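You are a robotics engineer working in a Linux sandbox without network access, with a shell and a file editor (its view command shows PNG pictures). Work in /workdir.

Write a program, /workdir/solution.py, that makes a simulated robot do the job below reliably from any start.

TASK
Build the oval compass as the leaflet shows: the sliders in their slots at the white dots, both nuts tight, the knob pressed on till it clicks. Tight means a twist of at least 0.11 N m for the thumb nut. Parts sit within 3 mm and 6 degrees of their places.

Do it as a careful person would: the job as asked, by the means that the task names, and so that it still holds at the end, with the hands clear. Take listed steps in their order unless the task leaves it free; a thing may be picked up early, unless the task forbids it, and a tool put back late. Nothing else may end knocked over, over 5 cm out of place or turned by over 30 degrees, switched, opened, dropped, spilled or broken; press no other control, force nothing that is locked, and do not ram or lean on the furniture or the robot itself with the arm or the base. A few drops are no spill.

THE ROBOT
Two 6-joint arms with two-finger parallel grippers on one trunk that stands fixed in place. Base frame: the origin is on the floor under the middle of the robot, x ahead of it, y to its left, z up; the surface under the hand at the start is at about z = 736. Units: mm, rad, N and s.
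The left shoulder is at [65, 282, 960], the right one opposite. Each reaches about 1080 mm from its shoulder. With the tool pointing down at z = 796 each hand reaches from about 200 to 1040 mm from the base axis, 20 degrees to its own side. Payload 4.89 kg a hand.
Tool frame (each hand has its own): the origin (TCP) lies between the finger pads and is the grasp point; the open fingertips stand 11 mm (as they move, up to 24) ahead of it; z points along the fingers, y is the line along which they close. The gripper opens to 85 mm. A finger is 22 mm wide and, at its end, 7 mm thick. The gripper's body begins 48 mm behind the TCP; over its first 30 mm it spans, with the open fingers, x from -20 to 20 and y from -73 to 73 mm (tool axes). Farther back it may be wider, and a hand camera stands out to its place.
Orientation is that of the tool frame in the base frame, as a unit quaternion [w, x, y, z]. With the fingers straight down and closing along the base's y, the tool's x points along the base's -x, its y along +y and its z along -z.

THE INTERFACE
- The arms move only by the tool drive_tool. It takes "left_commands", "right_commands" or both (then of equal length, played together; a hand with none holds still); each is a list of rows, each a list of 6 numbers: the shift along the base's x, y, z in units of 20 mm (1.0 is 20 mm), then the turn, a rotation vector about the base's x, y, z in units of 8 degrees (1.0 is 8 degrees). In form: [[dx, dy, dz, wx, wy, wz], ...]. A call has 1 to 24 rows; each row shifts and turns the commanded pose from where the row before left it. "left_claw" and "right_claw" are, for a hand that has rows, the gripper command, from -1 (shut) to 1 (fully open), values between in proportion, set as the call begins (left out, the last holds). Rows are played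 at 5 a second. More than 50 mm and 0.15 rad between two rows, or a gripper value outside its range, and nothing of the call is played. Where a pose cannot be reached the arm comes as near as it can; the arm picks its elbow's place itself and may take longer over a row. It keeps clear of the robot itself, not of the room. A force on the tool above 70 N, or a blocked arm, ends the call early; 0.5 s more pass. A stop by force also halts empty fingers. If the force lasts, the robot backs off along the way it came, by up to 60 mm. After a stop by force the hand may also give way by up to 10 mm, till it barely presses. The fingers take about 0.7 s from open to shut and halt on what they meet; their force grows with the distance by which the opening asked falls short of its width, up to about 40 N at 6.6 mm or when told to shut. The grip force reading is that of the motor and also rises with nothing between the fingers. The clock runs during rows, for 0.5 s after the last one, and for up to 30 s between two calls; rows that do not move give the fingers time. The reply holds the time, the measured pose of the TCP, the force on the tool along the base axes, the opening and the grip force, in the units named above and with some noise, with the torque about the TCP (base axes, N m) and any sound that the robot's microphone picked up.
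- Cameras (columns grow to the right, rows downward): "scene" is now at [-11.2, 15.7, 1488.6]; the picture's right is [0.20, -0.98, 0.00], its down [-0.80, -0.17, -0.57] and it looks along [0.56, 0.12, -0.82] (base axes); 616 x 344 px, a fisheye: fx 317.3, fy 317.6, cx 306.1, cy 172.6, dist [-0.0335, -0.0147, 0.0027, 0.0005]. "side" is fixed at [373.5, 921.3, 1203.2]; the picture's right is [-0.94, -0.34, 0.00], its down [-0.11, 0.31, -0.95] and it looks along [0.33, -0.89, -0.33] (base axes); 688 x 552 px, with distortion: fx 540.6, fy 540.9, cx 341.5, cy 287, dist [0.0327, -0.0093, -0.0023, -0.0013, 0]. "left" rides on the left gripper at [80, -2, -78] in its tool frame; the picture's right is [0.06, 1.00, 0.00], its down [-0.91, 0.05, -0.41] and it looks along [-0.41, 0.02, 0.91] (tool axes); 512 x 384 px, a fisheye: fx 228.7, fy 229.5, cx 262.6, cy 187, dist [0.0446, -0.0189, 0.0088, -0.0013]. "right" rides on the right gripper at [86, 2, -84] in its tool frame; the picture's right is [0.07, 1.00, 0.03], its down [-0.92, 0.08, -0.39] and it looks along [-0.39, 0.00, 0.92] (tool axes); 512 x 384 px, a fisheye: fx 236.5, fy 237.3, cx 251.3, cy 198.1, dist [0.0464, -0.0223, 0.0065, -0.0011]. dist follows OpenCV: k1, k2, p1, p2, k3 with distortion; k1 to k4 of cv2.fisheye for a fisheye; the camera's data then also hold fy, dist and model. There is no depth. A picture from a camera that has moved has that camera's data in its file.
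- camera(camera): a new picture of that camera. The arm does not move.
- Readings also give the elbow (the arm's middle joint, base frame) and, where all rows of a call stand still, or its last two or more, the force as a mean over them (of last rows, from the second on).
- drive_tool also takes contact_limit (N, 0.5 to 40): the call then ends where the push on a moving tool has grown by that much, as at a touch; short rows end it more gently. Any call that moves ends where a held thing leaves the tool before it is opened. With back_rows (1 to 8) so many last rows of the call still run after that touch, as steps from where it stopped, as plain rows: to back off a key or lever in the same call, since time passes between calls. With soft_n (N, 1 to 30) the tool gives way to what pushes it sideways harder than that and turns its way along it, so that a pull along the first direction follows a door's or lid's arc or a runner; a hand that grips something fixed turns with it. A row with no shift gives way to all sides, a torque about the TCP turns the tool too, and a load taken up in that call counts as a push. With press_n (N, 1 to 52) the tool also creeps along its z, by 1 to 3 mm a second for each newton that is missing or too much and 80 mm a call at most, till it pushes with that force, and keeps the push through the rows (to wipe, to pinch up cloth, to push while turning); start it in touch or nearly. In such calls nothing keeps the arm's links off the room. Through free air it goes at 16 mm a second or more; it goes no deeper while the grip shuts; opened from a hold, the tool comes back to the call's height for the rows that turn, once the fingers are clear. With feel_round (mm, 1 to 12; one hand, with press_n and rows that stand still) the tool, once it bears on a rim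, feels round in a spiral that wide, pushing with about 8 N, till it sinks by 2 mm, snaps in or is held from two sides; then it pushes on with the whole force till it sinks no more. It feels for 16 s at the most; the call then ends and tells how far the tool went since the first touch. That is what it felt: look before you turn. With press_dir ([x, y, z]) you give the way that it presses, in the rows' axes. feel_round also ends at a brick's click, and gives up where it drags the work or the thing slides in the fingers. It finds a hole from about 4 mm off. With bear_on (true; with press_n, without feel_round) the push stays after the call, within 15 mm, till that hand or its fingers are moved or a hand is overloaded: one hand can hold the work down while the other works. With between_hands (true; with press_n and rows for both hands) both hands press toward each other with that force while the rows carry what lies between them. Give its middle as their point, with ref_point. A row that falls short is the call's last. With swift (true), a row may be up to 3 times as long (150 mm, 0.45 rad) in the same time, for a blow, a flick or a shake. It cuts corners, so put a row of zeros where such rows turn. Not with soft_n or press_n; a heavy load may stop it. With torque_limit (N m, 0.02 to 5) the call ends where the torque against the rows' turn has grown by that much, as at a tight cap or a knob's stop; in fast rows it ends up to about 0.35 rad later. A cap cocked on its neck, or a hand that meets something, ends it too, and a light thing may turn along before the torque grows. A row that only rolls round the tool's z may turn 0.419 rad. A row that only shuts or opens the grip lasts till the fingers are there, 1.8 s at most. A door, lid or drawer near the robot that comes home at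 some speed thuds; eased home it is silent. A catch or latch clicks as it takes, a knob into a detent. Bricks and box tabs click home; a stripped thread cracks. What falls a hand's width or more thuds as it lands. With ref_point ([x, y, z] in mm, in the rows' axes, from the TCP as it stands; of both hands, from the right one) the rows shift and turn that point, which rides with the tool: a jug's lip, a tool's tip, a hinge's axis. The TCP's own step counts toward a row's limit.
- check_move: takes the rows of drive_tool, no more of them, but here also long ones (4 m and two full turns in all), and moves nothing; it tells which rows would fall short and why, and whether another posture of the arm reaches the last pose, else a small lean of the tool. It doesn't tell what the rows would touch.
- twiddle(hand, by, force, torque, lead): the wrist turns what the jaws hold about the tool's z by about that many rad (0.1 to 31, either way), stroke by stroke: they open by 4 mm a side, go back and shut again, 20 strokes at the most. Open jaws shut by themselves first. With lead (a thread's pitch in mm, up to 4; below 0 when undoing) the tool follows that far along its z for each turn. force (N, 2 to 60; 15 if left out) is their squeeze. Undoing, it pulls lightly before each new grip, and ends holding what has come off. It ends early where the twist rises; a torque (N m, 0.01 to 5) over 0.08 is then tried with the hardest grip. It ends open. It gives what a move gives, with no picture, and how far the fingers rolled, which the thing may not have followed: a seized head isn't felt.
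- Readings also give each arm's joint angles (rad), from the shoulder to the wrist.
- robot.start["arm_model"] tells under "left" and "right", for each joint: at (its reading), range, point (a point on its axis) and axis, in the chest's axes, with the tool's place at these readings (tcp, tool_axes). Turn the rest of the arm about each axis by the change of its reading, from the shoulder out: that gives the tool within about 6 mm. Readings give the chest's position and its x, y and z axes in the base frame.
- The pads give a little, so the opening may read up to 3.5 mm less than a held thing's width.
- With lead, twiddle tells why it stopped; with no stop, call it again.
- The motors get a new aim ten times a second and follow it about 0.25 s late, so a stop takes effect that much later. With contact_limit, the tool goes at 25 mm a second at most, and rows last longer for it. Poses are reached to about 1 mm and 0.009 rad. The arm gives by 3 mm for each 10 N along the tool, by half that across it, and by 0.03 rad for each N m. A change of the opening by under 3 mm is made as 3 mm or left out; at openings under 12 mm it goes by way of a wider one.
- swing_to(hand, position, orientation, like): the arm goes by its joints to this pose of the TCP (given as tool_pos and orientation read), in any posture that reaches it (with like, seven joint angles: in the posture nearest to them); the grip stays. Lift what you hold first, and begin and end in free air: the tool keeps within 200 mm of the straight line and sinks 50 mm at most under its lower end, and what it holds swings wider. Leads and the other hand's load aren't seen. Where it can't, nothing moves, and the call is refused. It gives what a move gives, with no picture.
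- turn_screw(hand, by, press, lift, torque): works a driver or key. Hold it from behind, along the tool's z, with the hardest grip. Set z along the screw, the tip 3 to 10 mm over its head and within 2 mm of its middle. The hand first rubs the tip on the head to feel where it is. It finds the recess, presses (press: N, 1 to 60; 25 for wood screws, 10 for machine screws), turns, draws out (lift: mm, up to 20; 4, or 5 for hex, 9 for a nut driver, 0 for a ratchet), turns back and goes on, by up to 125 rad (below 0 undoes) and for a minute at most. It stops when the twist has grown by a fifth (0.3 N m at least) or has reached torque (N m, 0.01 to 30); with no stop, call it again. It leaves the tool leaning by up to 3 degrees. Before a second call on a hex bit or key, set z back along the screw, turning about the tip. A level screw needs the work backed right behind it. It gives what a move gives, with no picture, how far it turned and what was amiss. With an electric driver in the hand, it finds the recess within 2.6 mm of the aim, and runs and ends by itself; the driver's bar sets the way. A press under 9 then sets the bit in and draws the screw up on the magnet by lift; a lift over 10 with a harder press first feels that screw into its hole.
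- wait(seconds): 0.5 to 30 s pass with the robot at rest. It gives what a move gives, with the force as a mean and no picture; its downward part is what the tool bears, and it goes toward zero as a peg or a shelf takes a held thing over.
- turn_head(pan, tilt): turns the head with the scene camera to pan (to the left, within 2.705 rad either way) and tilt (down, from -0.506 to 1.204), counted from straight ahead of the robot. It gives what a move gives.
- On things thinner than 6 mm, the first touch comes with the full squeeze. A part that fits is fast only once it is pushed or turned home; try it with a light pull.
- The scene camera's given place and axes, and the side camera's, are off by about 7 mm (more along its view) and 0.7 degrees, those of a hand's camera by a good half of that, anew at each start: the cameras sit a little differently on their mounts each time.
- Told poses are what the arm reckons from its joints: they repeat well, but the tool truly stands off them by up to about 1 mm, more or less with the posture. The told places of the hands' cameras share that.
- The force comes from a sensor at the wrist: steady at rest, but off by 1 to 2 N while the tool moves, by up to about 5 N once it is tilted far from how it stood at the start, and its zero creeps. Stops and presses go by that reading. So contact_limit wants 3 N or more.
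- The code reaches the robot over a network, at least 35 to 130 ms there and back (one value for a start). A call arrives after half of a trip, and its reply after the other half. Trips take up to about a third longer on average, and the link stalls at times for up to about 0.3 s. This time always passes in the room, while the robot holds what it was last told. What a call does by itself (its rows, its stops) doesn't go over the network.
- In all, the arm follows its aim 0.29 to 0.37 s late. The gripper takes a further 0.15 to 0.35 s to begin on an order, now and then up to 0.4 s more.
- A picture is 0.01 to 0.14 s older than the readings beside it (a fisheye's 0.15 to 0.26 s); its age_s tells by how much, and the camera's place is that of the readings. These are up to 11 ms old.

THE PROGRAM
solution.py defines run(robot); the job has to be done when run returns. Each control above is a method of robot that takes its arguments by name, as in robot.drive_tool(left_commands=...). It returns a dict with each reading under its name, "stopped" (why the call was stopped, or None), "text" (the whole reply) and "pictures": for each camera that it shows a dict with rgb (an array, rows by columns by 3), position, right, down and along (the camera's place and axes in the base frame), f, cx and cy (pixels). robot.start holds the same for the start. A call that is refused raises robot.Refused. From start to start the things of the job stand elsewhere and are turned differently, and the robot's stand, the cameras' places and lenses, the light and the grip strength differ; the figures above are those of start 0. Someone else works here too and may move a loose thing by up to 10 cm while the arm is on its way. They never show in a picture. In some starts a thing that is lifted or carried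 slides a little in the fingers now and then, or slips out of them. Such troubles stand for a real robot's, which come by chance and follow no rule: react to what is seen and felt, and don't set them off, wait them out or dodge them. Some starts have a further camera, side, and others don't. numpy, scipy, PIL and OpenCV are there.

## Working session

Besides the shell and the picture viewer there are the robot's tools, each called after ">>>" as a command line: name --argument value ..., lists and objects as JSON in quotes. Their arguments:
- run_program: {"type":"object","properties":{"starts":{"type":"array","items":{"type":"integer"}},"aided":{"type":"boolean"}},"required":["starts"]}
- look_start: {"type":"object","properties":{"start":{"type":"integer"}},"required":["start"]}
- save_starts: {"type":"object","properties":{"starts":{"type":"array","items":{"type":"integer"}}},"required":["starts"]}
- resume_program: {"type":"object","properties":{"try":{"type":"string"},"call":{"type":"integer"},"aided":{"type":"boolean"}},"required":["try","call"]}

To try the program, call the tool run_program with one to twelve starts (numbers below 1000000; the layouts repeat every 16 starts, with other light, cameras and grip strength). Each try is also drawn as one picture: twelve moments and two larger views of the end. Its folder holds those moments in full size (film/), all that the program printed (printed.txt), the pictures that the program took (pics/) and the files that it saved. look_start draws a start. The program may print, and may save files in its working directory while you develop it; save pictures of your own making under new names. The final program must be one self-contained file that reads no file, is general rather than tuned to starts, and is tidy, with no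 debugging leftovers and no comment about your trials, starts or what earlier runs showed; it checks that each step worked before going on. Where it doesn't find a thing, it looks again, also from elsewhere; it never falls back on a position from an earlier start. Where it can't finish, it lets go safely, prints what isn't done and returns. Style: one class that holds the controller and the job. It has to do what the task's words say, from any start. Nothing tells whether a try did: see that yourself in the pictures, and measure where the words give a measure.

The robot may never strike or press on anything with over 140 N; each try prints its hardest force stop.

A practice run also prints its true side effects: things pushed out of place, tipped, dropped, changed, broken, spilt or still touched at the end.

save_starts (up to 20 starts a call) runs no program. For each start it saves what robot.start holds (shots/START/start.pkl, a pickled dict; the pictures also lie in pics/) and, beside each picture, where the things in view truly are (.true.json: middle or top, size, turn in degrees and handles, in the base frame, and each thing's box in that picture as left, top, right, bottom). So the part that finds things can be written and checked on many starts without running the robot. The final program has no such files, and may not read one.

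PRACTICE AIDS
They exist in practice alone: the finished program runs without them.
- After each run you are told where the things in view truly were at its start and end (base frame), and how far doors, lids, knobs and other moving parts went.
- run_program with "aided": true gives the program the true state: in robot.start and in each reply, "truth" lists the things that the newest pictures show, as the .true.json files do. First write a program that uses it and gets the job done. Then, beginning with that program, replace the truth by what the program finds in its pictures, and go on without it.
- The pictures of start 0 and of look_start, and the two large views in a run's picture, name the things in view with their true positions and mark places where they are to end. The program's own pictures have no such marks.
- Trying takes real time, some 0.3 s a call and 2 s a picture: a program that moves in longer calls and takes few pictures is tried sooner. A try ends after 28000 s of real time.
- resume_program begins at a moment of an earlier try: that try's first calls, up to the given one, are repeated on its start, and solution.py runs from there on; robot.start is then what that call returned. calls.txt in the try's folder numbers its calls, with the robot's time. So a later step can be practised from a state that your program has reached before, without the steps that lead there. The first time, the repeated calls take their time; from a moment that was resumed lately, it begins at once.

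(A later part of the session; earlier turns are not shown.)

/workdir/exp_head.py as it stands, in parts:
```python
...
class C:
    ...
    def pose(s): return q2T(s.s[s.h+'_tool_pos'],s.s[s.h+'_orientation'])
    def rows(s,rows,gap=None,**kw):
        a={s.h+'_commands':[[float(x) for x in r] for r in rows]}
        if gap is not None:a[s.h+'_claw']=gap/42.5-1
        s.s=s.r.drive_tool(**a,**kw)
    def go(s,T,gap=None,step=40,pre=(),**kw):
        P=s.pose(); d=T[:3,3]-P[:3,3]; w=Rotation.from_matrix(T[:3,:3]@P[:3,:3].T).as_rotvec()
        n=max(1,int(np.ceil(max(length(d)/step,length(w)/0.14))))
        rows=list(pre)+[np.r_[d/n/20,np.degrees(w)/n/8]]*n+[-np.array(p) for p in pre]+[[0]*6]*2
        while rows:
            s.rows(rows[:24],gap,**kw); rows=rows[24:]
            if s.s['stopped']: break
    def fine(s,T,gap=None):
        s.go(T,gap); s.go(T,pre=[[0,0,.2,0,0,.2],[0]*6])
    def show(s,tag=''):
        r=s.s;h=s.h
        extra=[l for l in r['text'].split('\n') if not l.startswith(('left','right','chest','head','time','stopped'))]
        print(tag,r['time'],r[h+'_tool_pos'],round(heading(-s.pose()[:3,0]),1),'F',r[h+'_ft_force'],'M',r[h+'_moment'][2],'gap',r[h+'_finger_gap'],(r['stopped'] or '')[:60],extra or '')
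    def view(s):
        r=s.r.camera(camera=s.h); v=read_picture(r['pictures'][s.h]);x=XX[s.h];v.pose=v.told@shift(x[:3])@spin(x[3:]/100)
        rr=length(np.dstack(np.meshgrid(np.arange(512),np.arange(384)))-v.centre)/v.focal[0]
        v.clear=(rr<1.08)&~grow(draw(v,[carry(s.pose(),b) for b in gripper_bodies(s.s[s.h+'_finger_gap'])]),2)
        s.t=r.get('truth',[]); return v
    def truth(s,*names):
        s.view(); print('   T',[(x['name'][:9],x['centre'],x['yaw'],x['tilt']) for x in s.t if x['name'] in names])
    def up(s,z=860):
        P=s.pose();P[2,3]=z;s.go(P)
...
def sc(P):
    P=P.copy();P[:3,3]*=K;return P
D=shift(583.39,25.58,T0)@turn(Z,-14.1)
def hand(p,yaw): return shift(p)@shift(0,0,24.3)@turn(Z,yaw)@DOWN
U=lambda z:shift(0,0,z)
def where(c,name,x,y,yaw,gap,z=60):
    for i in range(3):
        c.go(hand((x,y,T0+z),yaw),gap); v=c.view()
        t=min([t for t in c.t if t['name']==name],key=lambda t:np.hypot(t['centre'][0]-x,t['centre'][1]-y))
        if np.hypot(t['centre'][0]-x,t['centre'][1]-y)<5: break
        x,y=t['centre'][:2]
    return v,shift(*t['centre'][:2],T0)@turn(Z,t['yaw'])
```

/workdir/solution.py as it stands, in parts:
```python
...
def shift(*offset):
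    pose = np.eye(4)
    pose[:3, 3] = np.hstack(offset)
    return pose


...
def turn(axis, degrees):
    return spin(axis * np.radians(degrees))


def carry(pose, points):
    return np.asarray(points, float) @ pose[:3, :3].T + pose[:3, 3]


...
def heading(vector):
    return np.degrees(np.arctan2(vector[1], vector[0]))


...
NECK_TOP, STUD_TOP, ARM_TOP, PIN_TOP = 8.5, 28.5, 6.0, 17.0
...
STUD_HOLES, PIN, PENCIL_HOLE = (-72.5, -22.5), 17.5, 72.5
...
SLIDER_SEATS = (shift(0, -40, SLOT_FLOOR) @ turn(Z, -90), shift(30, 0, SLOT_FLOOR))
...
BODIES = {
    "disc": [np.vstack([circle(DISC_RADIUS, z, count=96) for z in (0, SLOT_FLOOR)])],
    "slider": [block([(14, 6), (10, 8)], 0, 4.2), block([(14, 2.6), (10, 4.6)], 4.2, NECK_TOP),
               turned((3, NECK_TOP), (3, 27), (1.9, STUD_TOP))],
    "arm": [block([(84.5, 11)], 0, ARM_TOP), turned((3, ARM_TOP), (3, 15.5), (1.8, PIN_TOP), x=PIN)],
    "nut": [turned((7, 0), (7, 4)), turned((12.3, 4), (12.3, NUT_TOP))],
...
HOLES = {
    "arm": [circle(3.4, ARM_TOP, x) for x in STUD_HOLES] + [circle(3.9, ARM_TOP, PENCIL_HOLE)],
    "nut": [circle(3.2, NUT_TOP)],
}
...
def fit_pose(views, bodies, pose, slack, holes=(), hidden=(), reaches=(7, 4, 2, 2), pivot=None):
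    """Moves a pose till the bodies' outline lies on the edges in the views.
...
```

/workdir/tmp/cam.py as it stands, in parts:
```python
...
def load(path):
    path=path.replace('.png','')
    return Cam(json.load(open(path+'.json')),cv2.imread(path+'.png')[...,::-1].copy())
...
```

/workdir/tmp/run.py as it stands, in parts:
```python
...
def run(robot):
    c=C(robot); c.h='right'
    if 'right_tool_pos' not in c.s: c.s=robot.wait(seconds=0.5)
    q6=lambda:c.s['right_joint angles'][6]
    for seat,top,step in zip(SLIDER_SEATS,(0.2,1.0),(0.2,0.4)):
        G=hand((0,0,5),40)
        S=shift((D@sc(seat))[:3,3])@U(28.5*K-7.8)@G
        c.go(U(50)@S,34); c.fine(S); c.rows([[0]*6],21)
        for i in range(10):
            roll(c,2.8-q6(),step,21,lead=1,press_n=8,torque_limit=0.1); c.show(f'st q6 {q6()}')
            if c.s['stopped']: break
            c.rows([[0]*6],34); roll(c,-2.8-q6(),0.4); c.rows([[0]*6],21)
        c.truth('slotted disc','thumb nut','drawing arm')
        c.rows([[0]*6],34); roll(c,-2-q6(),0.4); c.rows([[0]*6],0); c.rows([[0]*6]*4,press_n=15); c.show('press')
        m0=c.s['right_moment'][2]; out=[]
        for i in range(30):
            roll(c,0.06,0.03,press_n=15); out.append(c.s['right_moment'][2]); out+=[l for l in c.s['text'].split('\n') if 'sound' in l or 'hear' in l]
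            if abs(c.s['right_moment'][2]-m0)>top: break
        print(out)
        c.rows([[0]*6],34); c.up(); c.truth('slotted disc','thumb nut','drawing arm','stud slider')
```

>>> resume_program --try "014_start14" --call 139 --aided true

```text
start 14: the program crashed; ended at 229 s after 9 calls; force stops 0; side effects: oval nut1 is still touched; picture: runs/015_start14/film.png
truly, at the start (base frame, mm): slotted disc middle [583.0, 26.0, 754.0], turned -14.0 degrees; stud slider middle [664.0, -72.0, 760.0], turned 120.0 degrees; stud slider middle [718.0, -104.0, 760.0], turned 63.0 degrees; drawing arm middle [877.0, -10.0, 754.0], turned -1.0 degrees; collared pencil middle [915.0, -150.0, 798.0], turned -62.0 degrees; thumb nut middle [789.0, -124.0, 753.0], turned 100.0 degrees; thumb nut middle [633.0, -126.0, 753.0], turned 60.0 degrees; guide knob middle [735.0, 25.0, 758.0], turned -68.0 degrees; set case middle [654.0, -465.0, 751.0], turned -100.0 degrees; set case middle [649.0, -576.0, 751.0], turned -85.0 degrees; case lid middle [870.0, -508.0, 753.0], turned -81.0 degrees; arm rest middle [803.0, 228.0, 755.0], turned -108.0 degrees; stem cap middle [713.0, 425.0, 773.0], turned -125.0 degrees; stem cap middle [676.0, 450.0, 773.0], turned -125.0 degrees; stem cap middle [733.0, 455.0, 773.0], turned -125.0 degrees; stem cap middle [697.0, 480.0, 773.0], turned -125.0 degrees
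truly, at the end (base frame, mm): slotted disc middle [584.0, 26.0, 754.0], turned -14.0 degrees; stud slider middle [574.0, -13.0, 768.0], turned 73.0 degrees; stud slider middle [614.0, 18.0, 768.0], turned -16.0 degrees; drawing arm middle [631.0, 32.0, 770.0], turned 38.0 degrees; collared pencil middle [915.0, -150.0, 798.0], turned -62.0 degrees; thumb nut middle [614.0, 18.0, 781.0], turned -76.0 degrees; thumb nut middle [574.0, -13.0, 780.0], turned 92.0 degrees; guide knob middle [735.0, 25.0, 758.0], turned -68.0 degrees; stem cap middle [676.0, 450.0, 773.0], turned -125.0 degrees; stem cap middle [713.0, 425.0, 773.0], turned -125.0 degrees; stem cap middle [697.0, 480.0, 773.0], turned -125.0 degrees; arm rest middle [803.0, 228.0, 755.0], turned -108.0 degrees; peg block middle [715.0, 467.0, 758.0], turned -125.0 degrees; stem cap middle [718.0, 509.0, 773.0], turned -125.0 degrees; pencil holder middle [915.0, -150.0, 764.0], turned -62.0 degrees; lead tube middle [853.0, 422.0, 788.0], turned -75.0 degrees
st q6 2.794 222.2 [574.5, -12.7, 802.6] -133.3 F [0.4, 0.4, 8.5] M 0.02 gap 23.9  
Traceback (most recent call last):
  File "solution.py", line 424, in run
    roll(c,2.8-q6(),step,21,lead=1,press_n=8,torque_limit=0.1); c.show(f'st q6 {q6()}')
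    ~~~~^^^^^^^^^^^^^^^^^^^^^^^^^^^^^^^^^^^^^^^^^^^^^^^^^^^^^^
  File "solution.py", line 414, in roll
    c.rows([[0]*6]*lead+[np.r_[0,0,0,np.array([0,0,-1])*np.degrees(rad/n)/8]]*n,gap,**kw)
    ~~~~~~^^^^^^^^^^^^^^^^^^^^^^^^^^^^^^^^^^^^^^^^^^^^^^^^^^^^^^^^^^^^^^^^^^^^^^^^^^^^^^^
  File "solution.py", line 376, in rows
    s.s=s.r.drive_tool(**a,**kw)
        ~~~~~~~~~~~~~~^^^^^^^^^^
Refused: the rows must be a list of 1 to 24 entries
```

```bash
cd /workdir && cut -c1-330 runs/015_start14/printed.txt
```

```text
st q6 2.794 222.2 [574.5, -12.7, 802.6] -133.3 F [0.4, 0.4, 8.5] M 0.02 gap 23.9  
Traceback (most recent call last):
  File "solution.py", line 424, in run
    roll(c,2.8-q6(),step,21,lead=1,press_n=8,torque_limit=0.1); c.show(f'st q6 {q6()}')
    ~~~~^^^^^^^^^^^^^^^^^^^^^^^^^^^^^^^^^^^^^^^^^^^^^^^^^^^^^^
  File "solution.py", line 414, in roll
    c.rows([[0]*6]*lead+[np.r_[0,0,0,np.array([0,0,-1])*np.degrees(rad/n)/8]]*n,gap,**kw)
    ~~~~~~^^^^^^^^^^^^^^^^^^^^^^^^^^^^^^^^^^^^^^^^^^^^^^^^^^^^^^^^^^^^^^^^^^^^^^^^^^^^^^^
  File "solution.py", line 376, in rows
    s.s=s.r.drive_tool(**a,**kw)
        ~~~~~~~~~~~~~~^^^^^^^^^^
Refused: the rows must be a list of 1 to 24 entries
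```

```bash
cd /workdir && sed -i 's/(0.2,0.4))/(0.25,0.4))/' tmp/run.py && cat src/a_*.py src/b_*.py exp_head.py tmp/run.py > solution.py
```

```text
(no output)
```

>>> resume_program --try "014_start14" --call 139 --aided true

```text
start 14: the program ran to its end; ended at 373 s after 100 calls; force stops 0; side effects: none; picture: runs/016_start14/film.png
truly, at the start (base frame, mm): slotted disc middle [583.0, 26.0, 754.0], turned -14.0 degrees; stud slider middle [664.0, -72.0, 760.0], turned 120.0 degrees; stud slider middle [718.0, -104.0, 760.0], turned 63.0 degrees; drawing arm middle [877.0, -10.0, 754.0], turned -1.0 degrees; collared pencil middle [915.0, -150.0, 798.0], turned -62.0 degrees; thumb nut middle [789.0, -124.0, 753.0], turned 100.0 degrees; thumb nut middle [633.0, -126.0, 753.0], turned 60.0 degrees; guide knob middle [735.0, 25.0, 758.0], turned -68.0 degrees; set case middle [654.0, -465.0, 751.0], turned -100.0 degrees; set case middle [649.0, -576.0, 751.0], turned -85.0 degrees; case lid middle [870.0, -508.0, 753.0], turned -81.0 degrees; arm rest middle [803.0, 228.0, 755.0], turned -108.0 degrees; stem cap middle [713.0, 425.0, 773.0], turned -125.0 degrees; stem cap middle [676.0, 450.0, 773.0], turned -125.0 degrees; stem cap middle [733.0, 455.0, 773.0], turned -125.0 degrees; stem cap middle [697.0, 480.0, 773.0], turned -125.0 degrees
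truly, at the end (base frame, mm): slotted disc middle [629.0, 34.0, 754.0], turned 42.0 degrees; stud slider middle [659.0, 0.0, 768.0], turned 132.0 degrees; stud slider middle [615.0, 22.0, 768.0], turned 38.0 degrees; drawing arm middle [594.0, 31.0, 770.0], turned 153.0 degrees; collared pencil middle [915.0, -150.0, 798.0], turned -62.0 degrees; thumb nut middle [615.0, 22.0, 778.0], turned 148.0 degrees; thumb nut middle [659.0, 0.0, 778.0], turned 160.0 degrees; guide knob middle [735.0, 25.0, 758.0], turned -68.0 degrees; arm rest middle [803.0, 228.0, 755.0], turned -108.0 degrees; stem cap middle [676.0, 450.0, 773.0], turned -125.0 degrees; stem cap middle [713.0, 425.0, 773.0], turned -125.0 degrees; stem cap middle [697.0, 480.0, 773.0], turned -125.0 degrees; peg block middle [715.0, 467.0, 758.0], turned -125.0 degrees; stem cap middle [718.0, 509.0, 773.0], turned -125.0 degrees; pencil holder middle [915.0, -150.0, 764.0], turned -62.0 degrees; lead tube middle [853.0, 422.0, 788.0], turned -75.0 degrees
st q6 2.789 221.6 [574.5, -13.0, 802.6] -133.3 F [0.1, 1.4, 8.2] M 0.03 gap 23.9  
st q6 2.805 233.9 [574.1, -12.6, 797.8] -134.1 F [0.5, 0.1, 6.5] M 0.04 gap 24.7  
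st q6 2.8 246.3 [573.8, -13.1, 793.6] -133.8 F [-1.7, 0.0, 9.1] M 0.02 gap 24.3  
st q6 -2.656 254.3 [573.6, -13.4, 792.1] 178.7 F [0.7, -1.5, 1.6] M -0.04 gap 23.9 stopped in row 4 (right hand): the torque grew by the amount 
   T [('slotted d', [584.0, 26.0, 754.0], -14.0, 0), ('drawing a', [626.0, 37.0, 770.0], 44.0, 0), ('thumb nut', [609.0, 21.0, 781.0], -74.0, 0), ('thumb nut', [574.0, -13.0, 778.0], 168.0, 0)]
press 259.9 [573.9, -13.0, 791.7] 141.0 F [-2.6, -1.5, 13.5] M -0.02 gap 24.7  
[-0.01, 0.01, 0.02, 0.03, 0.03, 0.04, 0.03, 0.04, 0.05, 0.08, 0.05, 0.13, 0.15, 0.14, 0.14, 0.17, 0.17, 0.17, 0.18, 0.24]
   T [('slotted d', [584.0, 26.0, 754.0], -14.0, 0), ('stud slid', [574.0, -11.0, 768.0], 76.0, 0), ('drawing a', [633.0, 30.0, 770.0], 35.0, 2), ('thumb nut', [614.0, 18.0, 781.0], -74.0, 0), ('thumb nut', [574.0, -11.0, 778.0], 104.0, 0)]
st q6 2.801 297.3 [613.7, 18.9, 803.5] -133.0 F [1.5, 1.2, 8.2] M 0.02 gap 24.7  
st q6 2.803 309.0 [612.3, 18.5, 798.0] -133.0 F [-1.1, -0.1, 6.6] M 0.02 gap 23.9  
st q6 2.794 320.2 [612.5, 18.2, 793.3] -132.4 F [-1.7, -0.4, 8.3] M 0.04 gap 24.7  
st q6 -2.663 328.8 [612.5, 19.5, 792.0] -179.8 F [-1.2, 0.3, 1.0] M -0.01 gap 24.3 stopped in row 3 (right hand): the torque grew by the amount 
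   T [('slotted d', [628.0, 34.0, 754.0], 42.0, 0), ('drawing a', [591.0, 28.0, 770.0], 160.0, 0), ('thumb nut', [612.0, 20.0, 778.0], -110.0, 0), ('thumb nut', [658.0, 3.0, 778.0], 160.0, 0)]
press 334.4 [613.0, 20.2, 791.6] 142.2 F [-2.8, -1.8, 14.8] M -0.01 gap 23.9  
[0.02, 0.02, 0.07, 0.06, 0.06, 0.1, 0.07, 0.04, 0.08, 0.01, 0.05, 0.1, 0.06, 0.08, 0.08, 0.1, 0.11, 0.13, 0.11, 0.14, 0.16, 0.18, 0.21, 0.22, 0.25, 0.3, 0.28, 0.33, 0.32, 0.32]
   T [('slotted d', [629.0, 34.0, 754.0], 42.0, 0), ('stud slid', [659.0, 0.0, 768.0], 132.0, 0), ('stud slid', [615.0, 22.0, 768.0], 38.0, 0), ('drawing a', [594.0, 31.0, 770.0], 153.0, 1), ('thumb nut', [615.0, 22.0, 778.0], 148.0, 0), ('thumb nut', [659.0, 0.0, 778.0], 160.0, 0)]
```

```bash
cd /workdir && cut -c1-330 runs/016_start14/printed.txt | head -12
```

```text
st q6 2.789 221.6 [574.5, -13.0, 802.6] -133.3 F [0.1, 1.4, 8.2] M 0.03 gap 23.9  
st q6 2.805 233.9 [574.1, -12.6, 797.8] -134.1 F [0.5, 0.1, 6.5] M 0.04 gap 24.7  
st q6 2.8 246.3 [573.8, -13.1, 793.6] -133.8 F [-1.7, 0.0, 9.1] M 0.02 gap 24.3  
st q6 -2.656 254.3 [573.6, -13.4, 792.1] 178.7 F [0.7, -1.5, 1.6] M -0.04 gap 23.9 stopped in row 4 (right hand): the torque grew by the amount 
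   T [('slotted d', [584.0, 26.0, 754.0], -14.0, 0), ('drawing a', [626.0, 37.0, 770.0], 44.0, 0), ('thumb nut', [609.0, 21.0, 781.0], -74.0, 0), ('thumb nut', [574.0, -13.0, 778.0], 168.0, 0)]
press 259.9 [573.9, -13.0, 791.7] 141.0 F [-2.6, -1.5, 13.5] M -0.02 gap 24.7  
[-0.01, 0.01, 0.02, 0.03, 0.03, 0.04, 0.03, 0.04, 0.05, 0.08, 0.05, 0.13, 0.15, 0.14, 0.14, 0.17, 0.17, 0.17, 0.18, 0.24]
   T [('slotted d', [584.0, 26.0, 754.0], -14.0, 0), ('stud slid', [574.0, -11.0, 768.0], 76.0, 0), ('drawing a', [633.0, 30.0, 770.0], 35.0, 2), ('thumb nut', [614.0, 18.0, 781.0], -74.0, 0), ('thumb nut', [574.0, -11.0, 778.0], 104.0, 0)]
st q6 2.801 297.3 [613.7, 18.9, 803.5] -133.0 F [1.5, 1.2, 8.2] M 0.02 gap 24.7  
st q6 2.803 309.0 [612.3, 18.5, 798.0] -133.0 F [-1.1, -0.1, 6.6] M 0.02 gap 23.9  
st q6 2.794 320.2 [612.5, 18.2, 793.3] -132.4 F [-1.7, -0.4, 8.3] M 0.04 gap 24.7  
st q6 -2.663 328.8 [612.5, 19.5, 792.0] -179.8 F [-1.2, 0.3, 1.0] M -0.01 gap 24.3 stopped in row 3 (right hand): the torque grew by the amount 
```

```bash
cd /workdir && cat > tmp/run.py <<'EOF'
def roll(c,rad,step,gap=None,lead=0,**kw):
    n=int(np.ceil(abs(rad)/step)); z=c.pose()[:3,2]
    c.rows([[0]*6]*lead+[np.r_[0,0,0,np.array([0,0,-1])*np.degrees(rad/n)/8]]*n,gap,**kw)
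def run(robot):
    c=C(robot); c.h='right'
    if 'right_tool_pos' not in c.s: c.s=robot.wait(seconds=0.5)
    q6=lambda:c.s['right_joint angles'][6]
    def back(p,q):
        c.rows([[0,0,c.s['right_ft_force'][2]/2.8/20,0,0,0]]); c.rows([[0]*6],34); roll(c,q-q6(),0.4); P=c.pose();P[:3,3]=p; c.go(P,pre=[[0,0,.2,0,0,0],[0]*6]); c.rows([[0]*6],21)
    for seat,top,step in zip(SLIDER_SEATS,(0.2,1.0),(0.25,0.4)):
        G=hand((0,0,5),40)
        S=shift((D@sc(seat))[:3,3])@U(28.5*K-7.8)@G; p=S[:3,3].copy()
        c.go(U(50)@S,34); c.fine(S); c.rows([[0]*6],21)
        for i in range(10):
            q=q6();roll(c,2.8-q6(),step,21,lead=1,press_n=8,torque_limit=0.1); c.show(f'st q6 {q6()}'); p[2]-=(q6()-q)/6.28
            if c.s['stopped']: break
            back(p,-2.8)
        c.truth('slotted disc','thumb nut','drawing arm')
        back(p,-2); c.rows([[0]*6],0); c.rows([[0]*6]*4,press_n=15); c.show('press')
        m0=c.s['right_moment'][2]; out=[]
        for i in range(30):
            roll(c,0.04,0.02,press_n=15); out.append(c.s['right_moment'][2]); out+=[l for l in c.s['text'].split('\n') if 'sound' in l or 'hear' in l]
            if abs(c.s['right_moment'][2]-m0)>top: break
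        print(out);c.show('end')
        back(p,0);c.rows([[0]*6],34); c.up(); c.truth('slotted disc','thumb nut','drawing arm','stud slider')
EOF
cat src/a_*.py src/b_*.py exp_head.py tmp/run.py > solution.py
```

```text
(no output)
```

>>> resume_program --try "014_start14" --call 139 --aided true

```text
start 14: the program ran to its end; ended at 499 s after 150 calls; force stops 0; side effects: none; picture: runs/017_start14/film.png
truly, at the start (base frame, mm): slotted disc middle [583.0, 26.0, 754.0], turned -14.0 degrees; stud slider middle [664.0, -72.0, 760.0], turned 120.0 degrees; stud slider middle [718.0, -104.0, 760.0], turned 63.0 degrees; drawing arm middle [877.0, -10.0, 754.0], turned -1.0 degrees; collared pencil middle [915.0, -150.0, 798.0], turned -62.0 degrees; thumb nut middle [789.0, -124.0, 753.0], turned 100.0 degrees; thumb nut middle [633.0, -126.0, 753.0], turned 60.0 degrees; guide knob middle [735.0, 25.0, 758.0], turned -68.0 degrees; set case middle [654.0, -465.0, 751.0], turned -100.0 degrees; set case middle [649.0, -576.0, 751.0], turned -85.0 degrees; case lid middle [870.0, -508.0, 753.0], turned -81.0 degrees; arm rest middle [803.0, 228.0, 755.0], turned -108.0 degrees; stem cap middle [713.0, 425.0, 773.0], turned -125.0 degrees; stem cap middle [676.0, 450.0, 773.0], turned -125.0 degrees; stem cap middle [733.0, 455.0, 773.0], turned -125.0 degrees; stem cap middle [697.0, 480.0, 773.0], turned -125.0 degrees
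truly, at the end (base frame, mm): slotted disc middle [585.0, 26.0, 754.0], turned -16.0 degrees; stud slider middle [574.0, -10.0, 768.0], turned 74.0 degrees; stud slider middle [612.0, 19.0, 768.0], turned -17.0 degrees; drawing arm middle [631.0, 32.0, 770.0], turned 36.0 degrees; collared pencil middle [915.0, -150.0, 798.0], turned -62.0 degrees; thumb nut middle [612.0, 19.0, 775.0], turned -137.0 degrees; thumb nut middle [574.0, -10.0, 775.0], turned -177.0 degrees; guide knob middle [735.0, 25.0, 758.0], turned -68.0 degrees; stem cap middle [676.0, 450.0, 773.0], turned -125.0 degrees; arm rest middle [803.0, 228.0, 755.0], turned -108.0 degrees; stem cap middle [713.0, 425.0, 773.0], turned -125.0 degrees; stem cap middle [697.0, 480.0, 773.0], turned -125.0 degrees; peg block middle [715.0, 467.0, 758.0], turned -125.0 degrees; stem cap middle [718.0, 509.0, 773.0], turned -125.0 degrees; pencil holder middle [915.0, -150.0, 764.0], turned -62.0 degrees; lead tube middle [853.0, 422.0, 788.0], turned -75.0 degrees
0.0, 7.0] M 0.04 gap 24.7  
st q6 2.796 272.5 [574.1, -12.5, 799.9] -133.8 F [-1.8, 1.5, 6.7] M 0.0 gap 23.9  
st q6 2.8 287.7 [573.8, -12.9, 798.9] -133.8 F [-1.3, -0.2, 6.6] M 0.03 gap 24.7  
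st q6 2.798 306.2 [573.7, -13.6, 797.9] -133.7 F [-1.7, 0.0, 7.0] M 0.03 gap 24.3  
st q6 -0.942 318.5 [574.3, -13.0, 798.1] 80.5 F [-0.2, 0.4, 0.9] M -0.1 gap 24.7 stopped in row 11 (right hand): the torque grew by the amoun 
   T [('slotted d', [584.0, 26.0, 754.0], -14.0, 0), ('drawing a', [631.0, 31.0, 770.0], 38.0, 1), ('thumb nut', [614.0, 18.0, 781.0], -76.0, 0), ('thumb nut', [574.0, -13.0, 775.0], -167.0, 0)]
press 328.8 [573.6, -12.4, 797.6] 140.8 F [-0.4, 0.1, 13.7] M 0.0 gap 24.3  
[0.0, 0.03, 0.08, 0.14, 0.19, 0.3]
end 335.8 [573.8, -11.9, 797.6] 127.8 F [-0.9, 0.8, 15.2] M 0.3 gap 24.3  
   T [('slotted d', [585.0, 25.0, 754.0], -15.0, 0), ('stud slid', [574.0, -13.0, 768.0], 71.0, 0), ('drawing a', [632.0, 31.0, 770.0], 37.0, 1), ('thumb nut', [614.0, 17.0, 781.0], -77.0, 0), ('thumb nut', [574.0, -13.0, 775.0], -180.0, 0)]
st q6 2.801 356.4 [612.8, 18.3, 802.2] -133.0 F [-1.5, -2.2, 7.1] M 0.02 gap 24.7  
st q6 2.8 372.0 [612.5, 18.1, 801.9] -132.8 F [-1.9, -1.1, 8.5] M 0.03 gap 23.9  
st q6 2.793 386.0 [612.7, 18.0, 801.2] -132.4 F [-1.5, -0.2, 5.9] M 0.03 gap 24.7  
st q6 2.8 402.3 [612.7, 17.5, 799.4] -132.8 F [-1.5, -1.0, 8.0] M 0.03 gap 24.7  
st q6 2.8 416.8 [613.1, 18.3, 798.8] -132.8 F [1.0, 0.0, 7.4] M 0.03 gap 24.3  
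st q6 2.794 430.9 [612.5, 17.6, 798.3] -132.6 F [-1.8, -0.8, 8.3] M -0.01 gap 24.7  
st q6 -1.199 442.3 [612.4, 18.6, 797.1] 96.1 F [0.9, 0.2, 0.5] M -0.1 gap 23.9 stopped in row 7 (right hand): the torque grew by the amount 
   T [('slotted d', [584.0, 25.0, 754.0], -13.0, 0), ('drawing a', [629.0, 33.0, 770.0], 42.0, 1), ('thumb nut', [612.0, 18.0, 775.0], -127.0, 0), ('thumb nut', [575.0, -15.0, 775.0], -173.0, 0)]
press 452.4 [613.1, 18.2, 798.0] 142.1 F [-2.3, -2.1, 14.8] M -0.01 gap 24.7  
[0.0, 0.05, 0.06, 0.1, 0.26, 0.27, 0.24, 0.2, 0.15, 0.14, 0.18, 0.28, 0.33, 0.42, 0.42, 0.4, 0.35, 0.32, 0.29, 0.18, 0.17, 0.13, 0.14, 0.22, 0.29, 0.36, 0.42, 0.58, 0.59, 0.57]
end 487.6 [614.0, 17.9, 791.7] 74.0 F [-0.1, -4.4, 13.5] M 0.57 gap 24.7  
   T [('slotted d', [585.0, 26.0, 754.0], -16.0, 0), ('stud slid', [574.0, -10.0, 768.0], 74.0, 0), ('stud slid', [612.0, 19.0, 768.0], -17.0, 0), ('drawing a', [631.0, 32.0, 770.0], 36.0, 1), ('thumb nut', [612.0, 19.0, 775.0], -137.0, 0), ('thumb nut', [574.0, -10.0, 775.0], -177.0, 0)]
```

```bash
cd /workdir && cut -c1-230 runs/017_start14/printed.txt | head -9
```

```text
st q6 2.789 221.6 [574.5, -13.0, 802.6] -133.3 F [0.1, 1.4, 8.2] M 0.03 gap 23.9  
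st q6 2.798 239.2 [574.1, -12.5, 801.8] -133.7 F [-2.0, -0.2, 9.2] M 0.03 gap 24.7  
st q6 2.796 254.7 [573.7, -12.7, 801.3] -133.6 F [-0.7, 0.0, 7.0] M 0.04 gap 24.7  
st q6 2.796 272.5 [574.1, -12.5, 799.9] -133.8 F [-1.8, 1.5, 6.7] M 0.0 gap 23.9  
st q6 2.8 287.7 [573.8, -12.9, 798.9] -133.8 F [-1.3, -0.2, 6.6] M 0.03 gap 24.7  
st q6 2.798 306.2 [573.7, -13.6, 797.9] -133.7 F [-1.7, 0.0, 7.0] M 0.03 gap 24.3  
st q6 -0.942 318.5 [574.3, -13.0, 798.1] 80.5 F [-0.2, 0.4, 0.9] M -0.1 gap 24.7 stopped in row 11 (right hand): the torque grew by the amoun 
   T [('slotted d', [584.0, 26.0, 754.0], -14.0, 0), ('drawing a', [631.0, 31.0, 770.0], 38.0, 1), ('thumb nut', [614.0, 18.0, 781.0], -76.0, 0), ('thumb nut', [574.0, -13.0, 775.0], -167.0, 0)]
press 328.8 [573.6, -12.4, 797.6] 140.8 F [-0.4, 0.1, 13.7] M 0.0 gap 24.3  
```

```bash
cd /workdir && tail -2 runs/017_start14/calls.txt; cat > tmp/run.py <<'EOF'
def arm(c):
    c.go(hand((645,45,T0+62),39),40); v=c.view()
    t=[t for t in c.t if t['name']=='drawing arm'][0]
    P=shift(*t['centre'][:2],T0+16.5)@turn(Z,t['yaw'])
    P,m=fit_pose([v],[b*K for b in BODIES['arm']],P,(9,9,0,0,0,9),[h*K for h in HOLES['arm'][2:]])
    print('arm',P[:3,3].round(1),round(heading(P[:3,0]),1),round(m,2),t['centre'],t['yaw'],t['tilt']); return P
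def run(robot):
    c=C(robot); c.h='right'
    if 'right_tool_pos' not in c.s: c.s=robot.wait(seconds=0.5)
    A=arm(c); c.up()
    v,P=where(c,'guide knob',735,25,40,45)
    P,m=fit_pose([v],[b*K for b in BODIES['knob']],shift(P[:3,3]),(9,9,0,0,0,0))
    G=hand((0,0,10),40); c.fine(P@G); c.rows([[0]*6],0); c.show('grip'); c.up()
    S=shift(carry(A,np.array([PIN,0,ARM_TOP])*K))@G
    c.go(U(50)@S); c.fine(U(14)@S); c.view(); c.go(U(-3)@S,step=1,contact_limit=4); c.show(f'knob {S[:3,3].round(1)}')
    for f in (5,10,15,20,30,45):
        c.rows([[0]*6]*5,press_n=f); c.show(f'press{f}'); c.truth('guide knob','slotted disc')
    c.rows([[0,0,.5,0,0,0]]);c.show();c.rows([[0]*6],35); c.up(); c.truth('guide knob','drawing arm')
    A=arm(c); c.up(900)
    v,P=where(c,'collared pencil',915,-150,20,30,110)
    P,m=fit_pose([v],[b*K for b in BODIES['pencil'][:2]],shift(P[:3,3])@U(14.5),(9,9,0,0,0,0))
    G=hand((0,0,52),20); c.fine(P@G); c.rows([[0]*6],0); c.up(900)
    S=shift(carry(A,np.array([PENCIL_HOLE,0,ARM_TOP-21])*K))@G
    c.go(U(70)@S); c.fine(U(24)@S); c.view(); c.go(U(-4)@S,step=2,contact_limit=4); c.show(f'pencil {S[:3,3].round(1)}')
    c.rows([[0]*6],35); c.up(900); c.truth('collared pencil','drawing arm')
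EOF
cat src/a_*.py src/b_*.py exp_head.py tmp/run.py > solution.py
```

```text
288 498.3 s drive_tool
289 498.5 s camera
```

>>> resume_program --try "017_start14" --call 288 --aided true

```text
start 14: the program ran to its end; ended at 564 s after 47 calls; force stops 0; side effects: none; picture: runs/018_start14/film.png
truly, at the start (base frame, mm): slotted disc middle [583.0, 26.0, 754.0], turned -14.0 degrees; stud slider middle [664.0, -72.0, 760.0], turned 120.0 degrees; stud slider middle [718.0, -104.0, 760.0], turned 63.0 degrees; drawing arm middle [877.0, -10.0, 754.0], turned -1.0 degrees; collared pencil middle [915.0, -150.0, 798.0], turned -62.0 degrees; thumb nut middle [789.0, -124.0, 753.0], turned 100.0 degrees; thumb nut middle [633.0, -126.0, 753.0], turned 60.0 degrees; guide knob middle [735.0, 25.0, 758.0], turned -68.0 degrees; set case middle [654.0, -465.0, 751.0], turned -100.0 degrees; set case middle [649.0, -576.0, 751.0], turned -85.0 degrees; case lid middle [870.0, -508.0, 753.0], turned -81.0 degrees; arm rest middle [803.0, 228.0, 755.0], turned -108.0 degrees; stem cap middle [713.0, 425.0, 773.0], turned -125.0 degrees; stem cap middle [676.0, 450.0, 773.0], turned -125.0 degrees; stem cap middle [733.0, 455.0, 773.0], turned -125.0 degrees; stem cap middle [697.0, 480.0, 773.0], turned -125.0 degrees
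truly, at the end (base frame, mm): slotted disc middle [585.0, 26.0, 754.0], turned -16.0 degrees; stud slider middle [574.0, -11.0, 768.0], turned 74.0 degrees; stud slider middle [613.0, 19.0, 768.0], turned -16.0 degrees; drawing arm middle [632.0, 32.0, 770.0], turned 36.0 degrees; collared pencil middle [690.0, 74.0, 784.0], turned -61.0 degrees; thumb nut middle [613.0, 19.0, 775.0], turned -136.0 degrees; thumb nut middle [574.0, -11.0, 775.0], turned -177.0 degrees; guide knob middle [646.0, 42.0, 780.0], turned -68.0 degrees; arm rest middle [803.0, 228.0, 755.0], turned -108.0 degrees; stem cap middle [676.0, 450.0, 773.0], turned -125.0 degrees; stem cap middle [713.0, 425.0, 773.0], turned -125.0 degrees; stem cap middle [697.0, 480.0, 773.0], turned -125.0 degrees; stem cap middle [733.0, 455.0, 773.0], turned -125.0 degrees; peg block middle [715.0, 467.0, 758.0], turned -125.0 degrees; stem cap middle [718.0, 509.0, 773.0], turned -125.0 degrees; pencil holder middle [915.0, -150.0, 764.0], turned -62.0 degrees
arm [630.8  31.7 762.2] 36.0 0.78 [631.0, 32.0, 770.0] 36.0 1
grip 509.3 [735.6, 25.1, 779.9] 40.0 F [0.2, 0.2, -0.1] M 0.0 gap 17.5  
knob [644.9  41.9 802.5] 521.0 [645.1, 41.8, 803.0] 40.0 F [0.4, 0.8, 0.7] M 0.03 gap 17.5 stopped in row 19 (right hand): the force on the tool change 
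press5 522.7 [645.4, 42.1, 802.7] 40.0 F [0.2, 0.5, 5.4] M 0.03 gap 17.5  
   T [('slotted d', [585.0, 26.0, 754.0], -16.0, 0), ('guide kno', [645.0, 42.0, 781.0], -67.0, 0)]
press10 524.6 [645.7, 42.9, 802.6] 40.0 F [-0.9, -0.1, 9.7] M 0.03 gap 17.5  
   T [('slotted d', [585.0, 26.0, 754.0], -16.0, 0), ('guide kno', [645.0, 42.0, 780.0], -67.0, 0)]
press15 526.5 [645.9, 43.1, 802.5] 40.0 F [-0.5, -0.3, 13.8] M 0.03 gap 17.5  
   T [('slotted d', [585.0, 26.0, 754.0], -16.0, 0), ('guide kno', [645.0, 42.0, 780.0], -67.0, 0)]
press20 528.5 [647.0, 42.6, 801.9] 40.0 F [-1.2, 0.1, 20.8] M 0.03 gap 17.5  
   T [('slotted d', [585.0, 26.0, 755.0], -16.0, 1), ('guide kno', [646.0, 42.0, 780.0], -67.0, 0)]
press30 530.4 [647.1, 42.8, 801.1] 40.0 F [-0.8, -0.2, 29.1] M 0.0 gap 17.5  ['heard: snap']
   T [('slotted d', [585.0, 26.0, 754.0], -16.0, 1), ('guide kno', [646.0, 42.0, 779.0], -67.0, 1)]
press45 532.3 [647.8, 43.3, 791.8] 40.0 F [0.5, -0.6, 29.9] M 0.02 gap 17.5  
   T [('slotted d', [585.0, 26.0, 754.0], -16.0, 1), ('guide kno', [647.0, 43.0, 779.0], -68.0, 2)]
 533.4 [647.0, 43.0, 791.8] 40.0 F [3.4, 1.7, 9.1] M 0.03 gap 17.5  
   T [('drawing a', [632.0, 32.0, 770.0], 36.0, 1), ('guide kno', [646.0, 42.0, 780.0], -68.0, 1)]
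arm [631.8  31.3 762.2] 36.3 0.76 [632.0, 32.0, 770.0] 36.0 1
pencil [689.9  74.  823.6] 560.9 [690.4, 74.4, 821.2] 20.1 F [1.2, 0.2, 0.1] M 0.03 gap 7.2 stopped in row 17 (right hand): the force on the tool change 
   T [('drawing a', [632.0, 32.0, 770.0], 36.0, 1), ('collared ', [690.0, 74.0, 784.0], -61.0, 1)]
```

```bash
cd /workdir && cut -c1-230 runs/018_start14/printed.txt | head -9
```

```text
arm [630.8  31.7 762.2] 36.0 0.78 [631.0, 32.0, 770.0] 36.0 1
grip 509.3 [735.6, 25.1, 779.9] 40.0 F [0.2, 0.2, -0.1] M 0.0 gap 17.5  
knob [644.9  41.9 802.5] 521.0 [645.1, 41.8, 803.0] 40.0 F [0.4, 0.8, 0.7] M 0.03 gap 17.5 stopped in row 19 (right hand): the force on the tool change 
press5 522.7 [645.4, 42.1, 802.7] 40.0 F [0.2, 0.5, 5.4] M 0.03 gap 17.5  
   T [('slotted d', [585.0, 26.0, 754.0], -16.0, 0), ('guide kno', [645.0, 42.0, 781.0], -67.0, 0)]
press10 524.6 [645.7, 42.9, 802.6] 40.0 F [-0.9, -0.1, 9.7] M 0.03 gap 17.5  
   T [('slotted d', [585.0, 26.0, 754.0], -16.0, 0), ('guide kno', [645.0, 42.0, 780.0], -67.0, 0)]
press15 526.5 [645.9, 43.1, 802.5] 40.0 F [-0.5, -0.3, 13.8] M 0.03 gap 17.5  
   T [('slotted d', [585.0, 26.0, 754.0], -16.0, 0), ('guide kno', [645.0, 42.0, 780.0], -67.0, 0)]
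```

```bash
cd /workdir && sed -n '/^def run/,$p' runs/007_start0/solution.py | cut -c1-220; cut -c1-200 runs/007_start0/printed.txt | head -20; python - <<'EOF'
import pickle,json,glob
st=pickle.load(open('shots/0/start.pkl','rb'))
for j in st['arm_model']['right']['joints'] if 'joints' in st['arm_model']['right'] else st['arm_model']['right'].items(): print(j)
for s in range(16):
    seen={}
    for f in glob.glob(f'shots/{s}/pics/*.true.json')+glob.glob(f'shots/{s+16}/pics/*.true.json'):
        for t in json.load(open(f))['things']: seen[(t['name'],round(t['centre'][0]/9),round(t['centre'][1]/9))]=t
    print(s,' '.join(f"{k[0].split()[-1][:3]}({t['centre'][0]:.0f},{t['centre'][1]:.0f})" for k,t in sorted(seen.items()) if k[0].split()[-1] in('disc','slider','arm','nut','knob','pencil')))
EOF
```

```text
def run(robot):
    c=C(robot);h='left'
    c.go('right',[500,-350,1000],DOWN)
    c.go(h,[900,199,860],DOWN,claw=cl(62))
    R=rz(-2-90)@DOWN
    c.go(h,[915-34.7,200,790],R);c.show(h,'above')
    c.go(h,[915-34.7,200,755],R,step=2,contact_limit=4);c.show(h,'down')
    c.rows(h,[[0,0,.1,0,0,0]])
    c.pic(h,'d1')
    c.rows(h,[Z]*2,claw=-1);c.show(h,'grip')
    c.rows(h,[[0,0,.25,0,0,0]]*8+[Z]*3,contact_limit=20);c.show(h,'lift')
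    c.pic(h,'d2');c.truth('side',['slotted disc'])
    p,_=c.pose(h)
    c.go(h,[520,300,p[2]],rz(-40)@DOWN,step=20,contact_limit=20);c.show(h,'moved')
    c.truth('side',['slotted disc'])
    c.go(h,[520,300,p[2]-45],rz(-40)@DOWN,step=3,contact_limit=6);c.show(h,'down')
    c.rows(h,[Z]*2,claw=cl(60));c.show(h,'open')
    c.go(h,[520,300,900],rz(-40)@DOWN)
    c.pic(h,'d3')
above 7.6 [880.7, 200.6, 790.8] [-0.001, 0.718, 0.696, -0.001] F [0.2, 0.6, 0.5] M [-0.09, 0.02, 0.01] gap 62.4 0.1  []
down 11.4 [880.9, 200.3, 764.3] [0.001, 0.718, 0.696, 0.002] F [0.1, 0.5, 0.7] M [-0.08, 0.06, 0.02] gap 62.4 0.0 stopped in row 16 (left hand): the force on the tool changed by as muc []
grip 16.2 [880.8, 201.4, 766.7] [0.002, 0.718, 0.696, 0.002] F [0.0, 0.6, 1.1] M [0.01, 0.19, 0.0] gap 54.0 39.2  []
lift 19.2 [880.3, 201.3, 805.9] [0.001, 0.718, 0.696, 0.001] F [0.2, 0.1, -2.3] M [-0.02, 0.08, -0.02] gap 54.0 39.5  []
   T slotted disc [913.0, 199.0, 783.0] -2.0 0 [774.0, 792.0]
moved 36.4 [519.5, 300.0, 805.9] [-0.001, 0.342, 0.94, -0.001] F [0.7, 0.2, -2.5] M [-0.09, 0.14, 0.01] gap 54.0 39.4  []
   T slotted disc [542.0, 324.0, 783.0] 50.0 1 [773.0, 792.0]
down 40.4 [519.8, 300.2, 767.6] [0.002, 0.341, 0.94, -0.001] F [0.7, 0.7, -1.8] M [-0.17, 0.16, 0.0] gap 54.0 39.8 stopped in row 16 (left hand): the force on the tool changed by as muc []
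open 42.0 [519.9, 300.2, 767.7] [0.002, 0.341, 0.94, -0.001] F [0.7, 0.3, 0.0] M [-0.07, 0.1, -0.01] gap 60.4 0.0  []
('at', [0.2049, 0.2892, 0.0, 1.6434, 1.93138, 1.57027, 0.2049])
('range', [[-2.96706, 2.96706], [-1.65806, 1.95477], [0.0, 0.0], [0.03491, 2.86234], [-1.15192, 4.76475], [-2.96706, 2.96706], [-3.05433, 3.05433]])
('point', [[60.0, -420.0, 0.0], [31.9, -284.9, 0.0], [31.9, -284.9, 0.0], [177.3, -388.5, 407.3], [536.2, -313.8, 268.6], [510.3, -189.5, 268.6], [608.1, -169.1, 168.5]])
('axis', [[0.0, 0.0, 1.0], [-0.2036, 0.9791, 0.0], [0.0, 0.0, 0.0], [-0.2036, 0.9791, 0.0], [0.2036, -0.9791, 0.0], [-0.9791, -0.2036, 0.0012], [-0.0013, 0.0003, -1.0]])
('slides', [False, False, False, False, False, False, False])
('tcp', [607.9, -169.1, 26.4])
('tool_axes', [[-1.0, -0.0001, 0.0013], [-0.0001, 1.0, 0.0003], [-0.0013, 0.0003, -1.0]])
0 pen(904,25) arm(604,100) kno(686,127) dis(915,199) sli(506,56) sli(778,159) nut(631,-87) nut(817,-25)
1 pen(931,15) arm(611,103) kno(787,79) dis(811,299) sli(670,244) sli(674,-80) nut(730,70) nut(898,117)
2 pen(1048,-105) arm(662,82) kno(788,30) dis(912,114) sli(711,-157) sli(769,-45) nut(807,-86) nut(902,-179)
3 pen(916,-240) arm(802,256) kno(576,-285) dis(802,49) sli(557,-118) sli(733,-264) nut(710,-307) nut(834,-201)
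4 pen(1024,-67) arm(738,336) kno(886,-51) dis(929,183) sli(849,-106) sli(893,20) nut(797,109) nut(827,16)
5 pen(844,-90) arm(892,179) kno(865,-1) dis(708,170) sli(536,-68) sli(675,-106) nut(708,-32) nut(852,47)
6 pen(866,-135) arm(856,54) kno(700,4) dis(811,50) sli(571,-112) sli(629,-62) nut(688,-79) nut(711,-137)
7 pen(949,-315) arm(771,12) kno(888,-315) dis(881,-47) sli(661,-180) sli(840,-321) nut(836,-230) nut(1005,-148)
8 pen(928,-158) pen(928,-157) arm(750,104) kno(588,64) dis(846,106) sli(699,-215) sli(869,-54) nut(772,-56) nut(802,-183)
9 pen(844,54) arm(852,235) kno(640,218) dis(499,215) sli(671,161) sli(797,106) nut(524,69) nut(705,3)
10 pen(834,-122) arm(775,212) kno(636,-85) dis(820,2) sli(757,-229) sli(758,-121) nut(572,-34) nut(655,-34)
11 pen(938,-41) arm(769,-5) kno(584,19) dis(814,137) sli(588,-128) sli(774,-172) nut(730,-16) nut(843,-72)
12 pen(874,-156) arm(830,21) kno(687,-54) dis(891,87) sli(674,38) sli(789,-214) nut(634,-53) nut(867,-262)
13 pen(881,-13) arm(847,231) kno(782,33) dis(762,190) sli(601,20) sli(761,-82) nut(800,-133) nut(953,149)
14 pen(915,-150) arm(877,-10) kno(735,25) dis(583,26) sli(664,-72) sli(718,-104) nut(633,-126) nut(789,-124)
15 pen(909,-201) arm(679,205) kno(738,-197) dis(785,-11) sli(643,-165) sli(670,-97) nut(626,51) nut(653,-43)
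```

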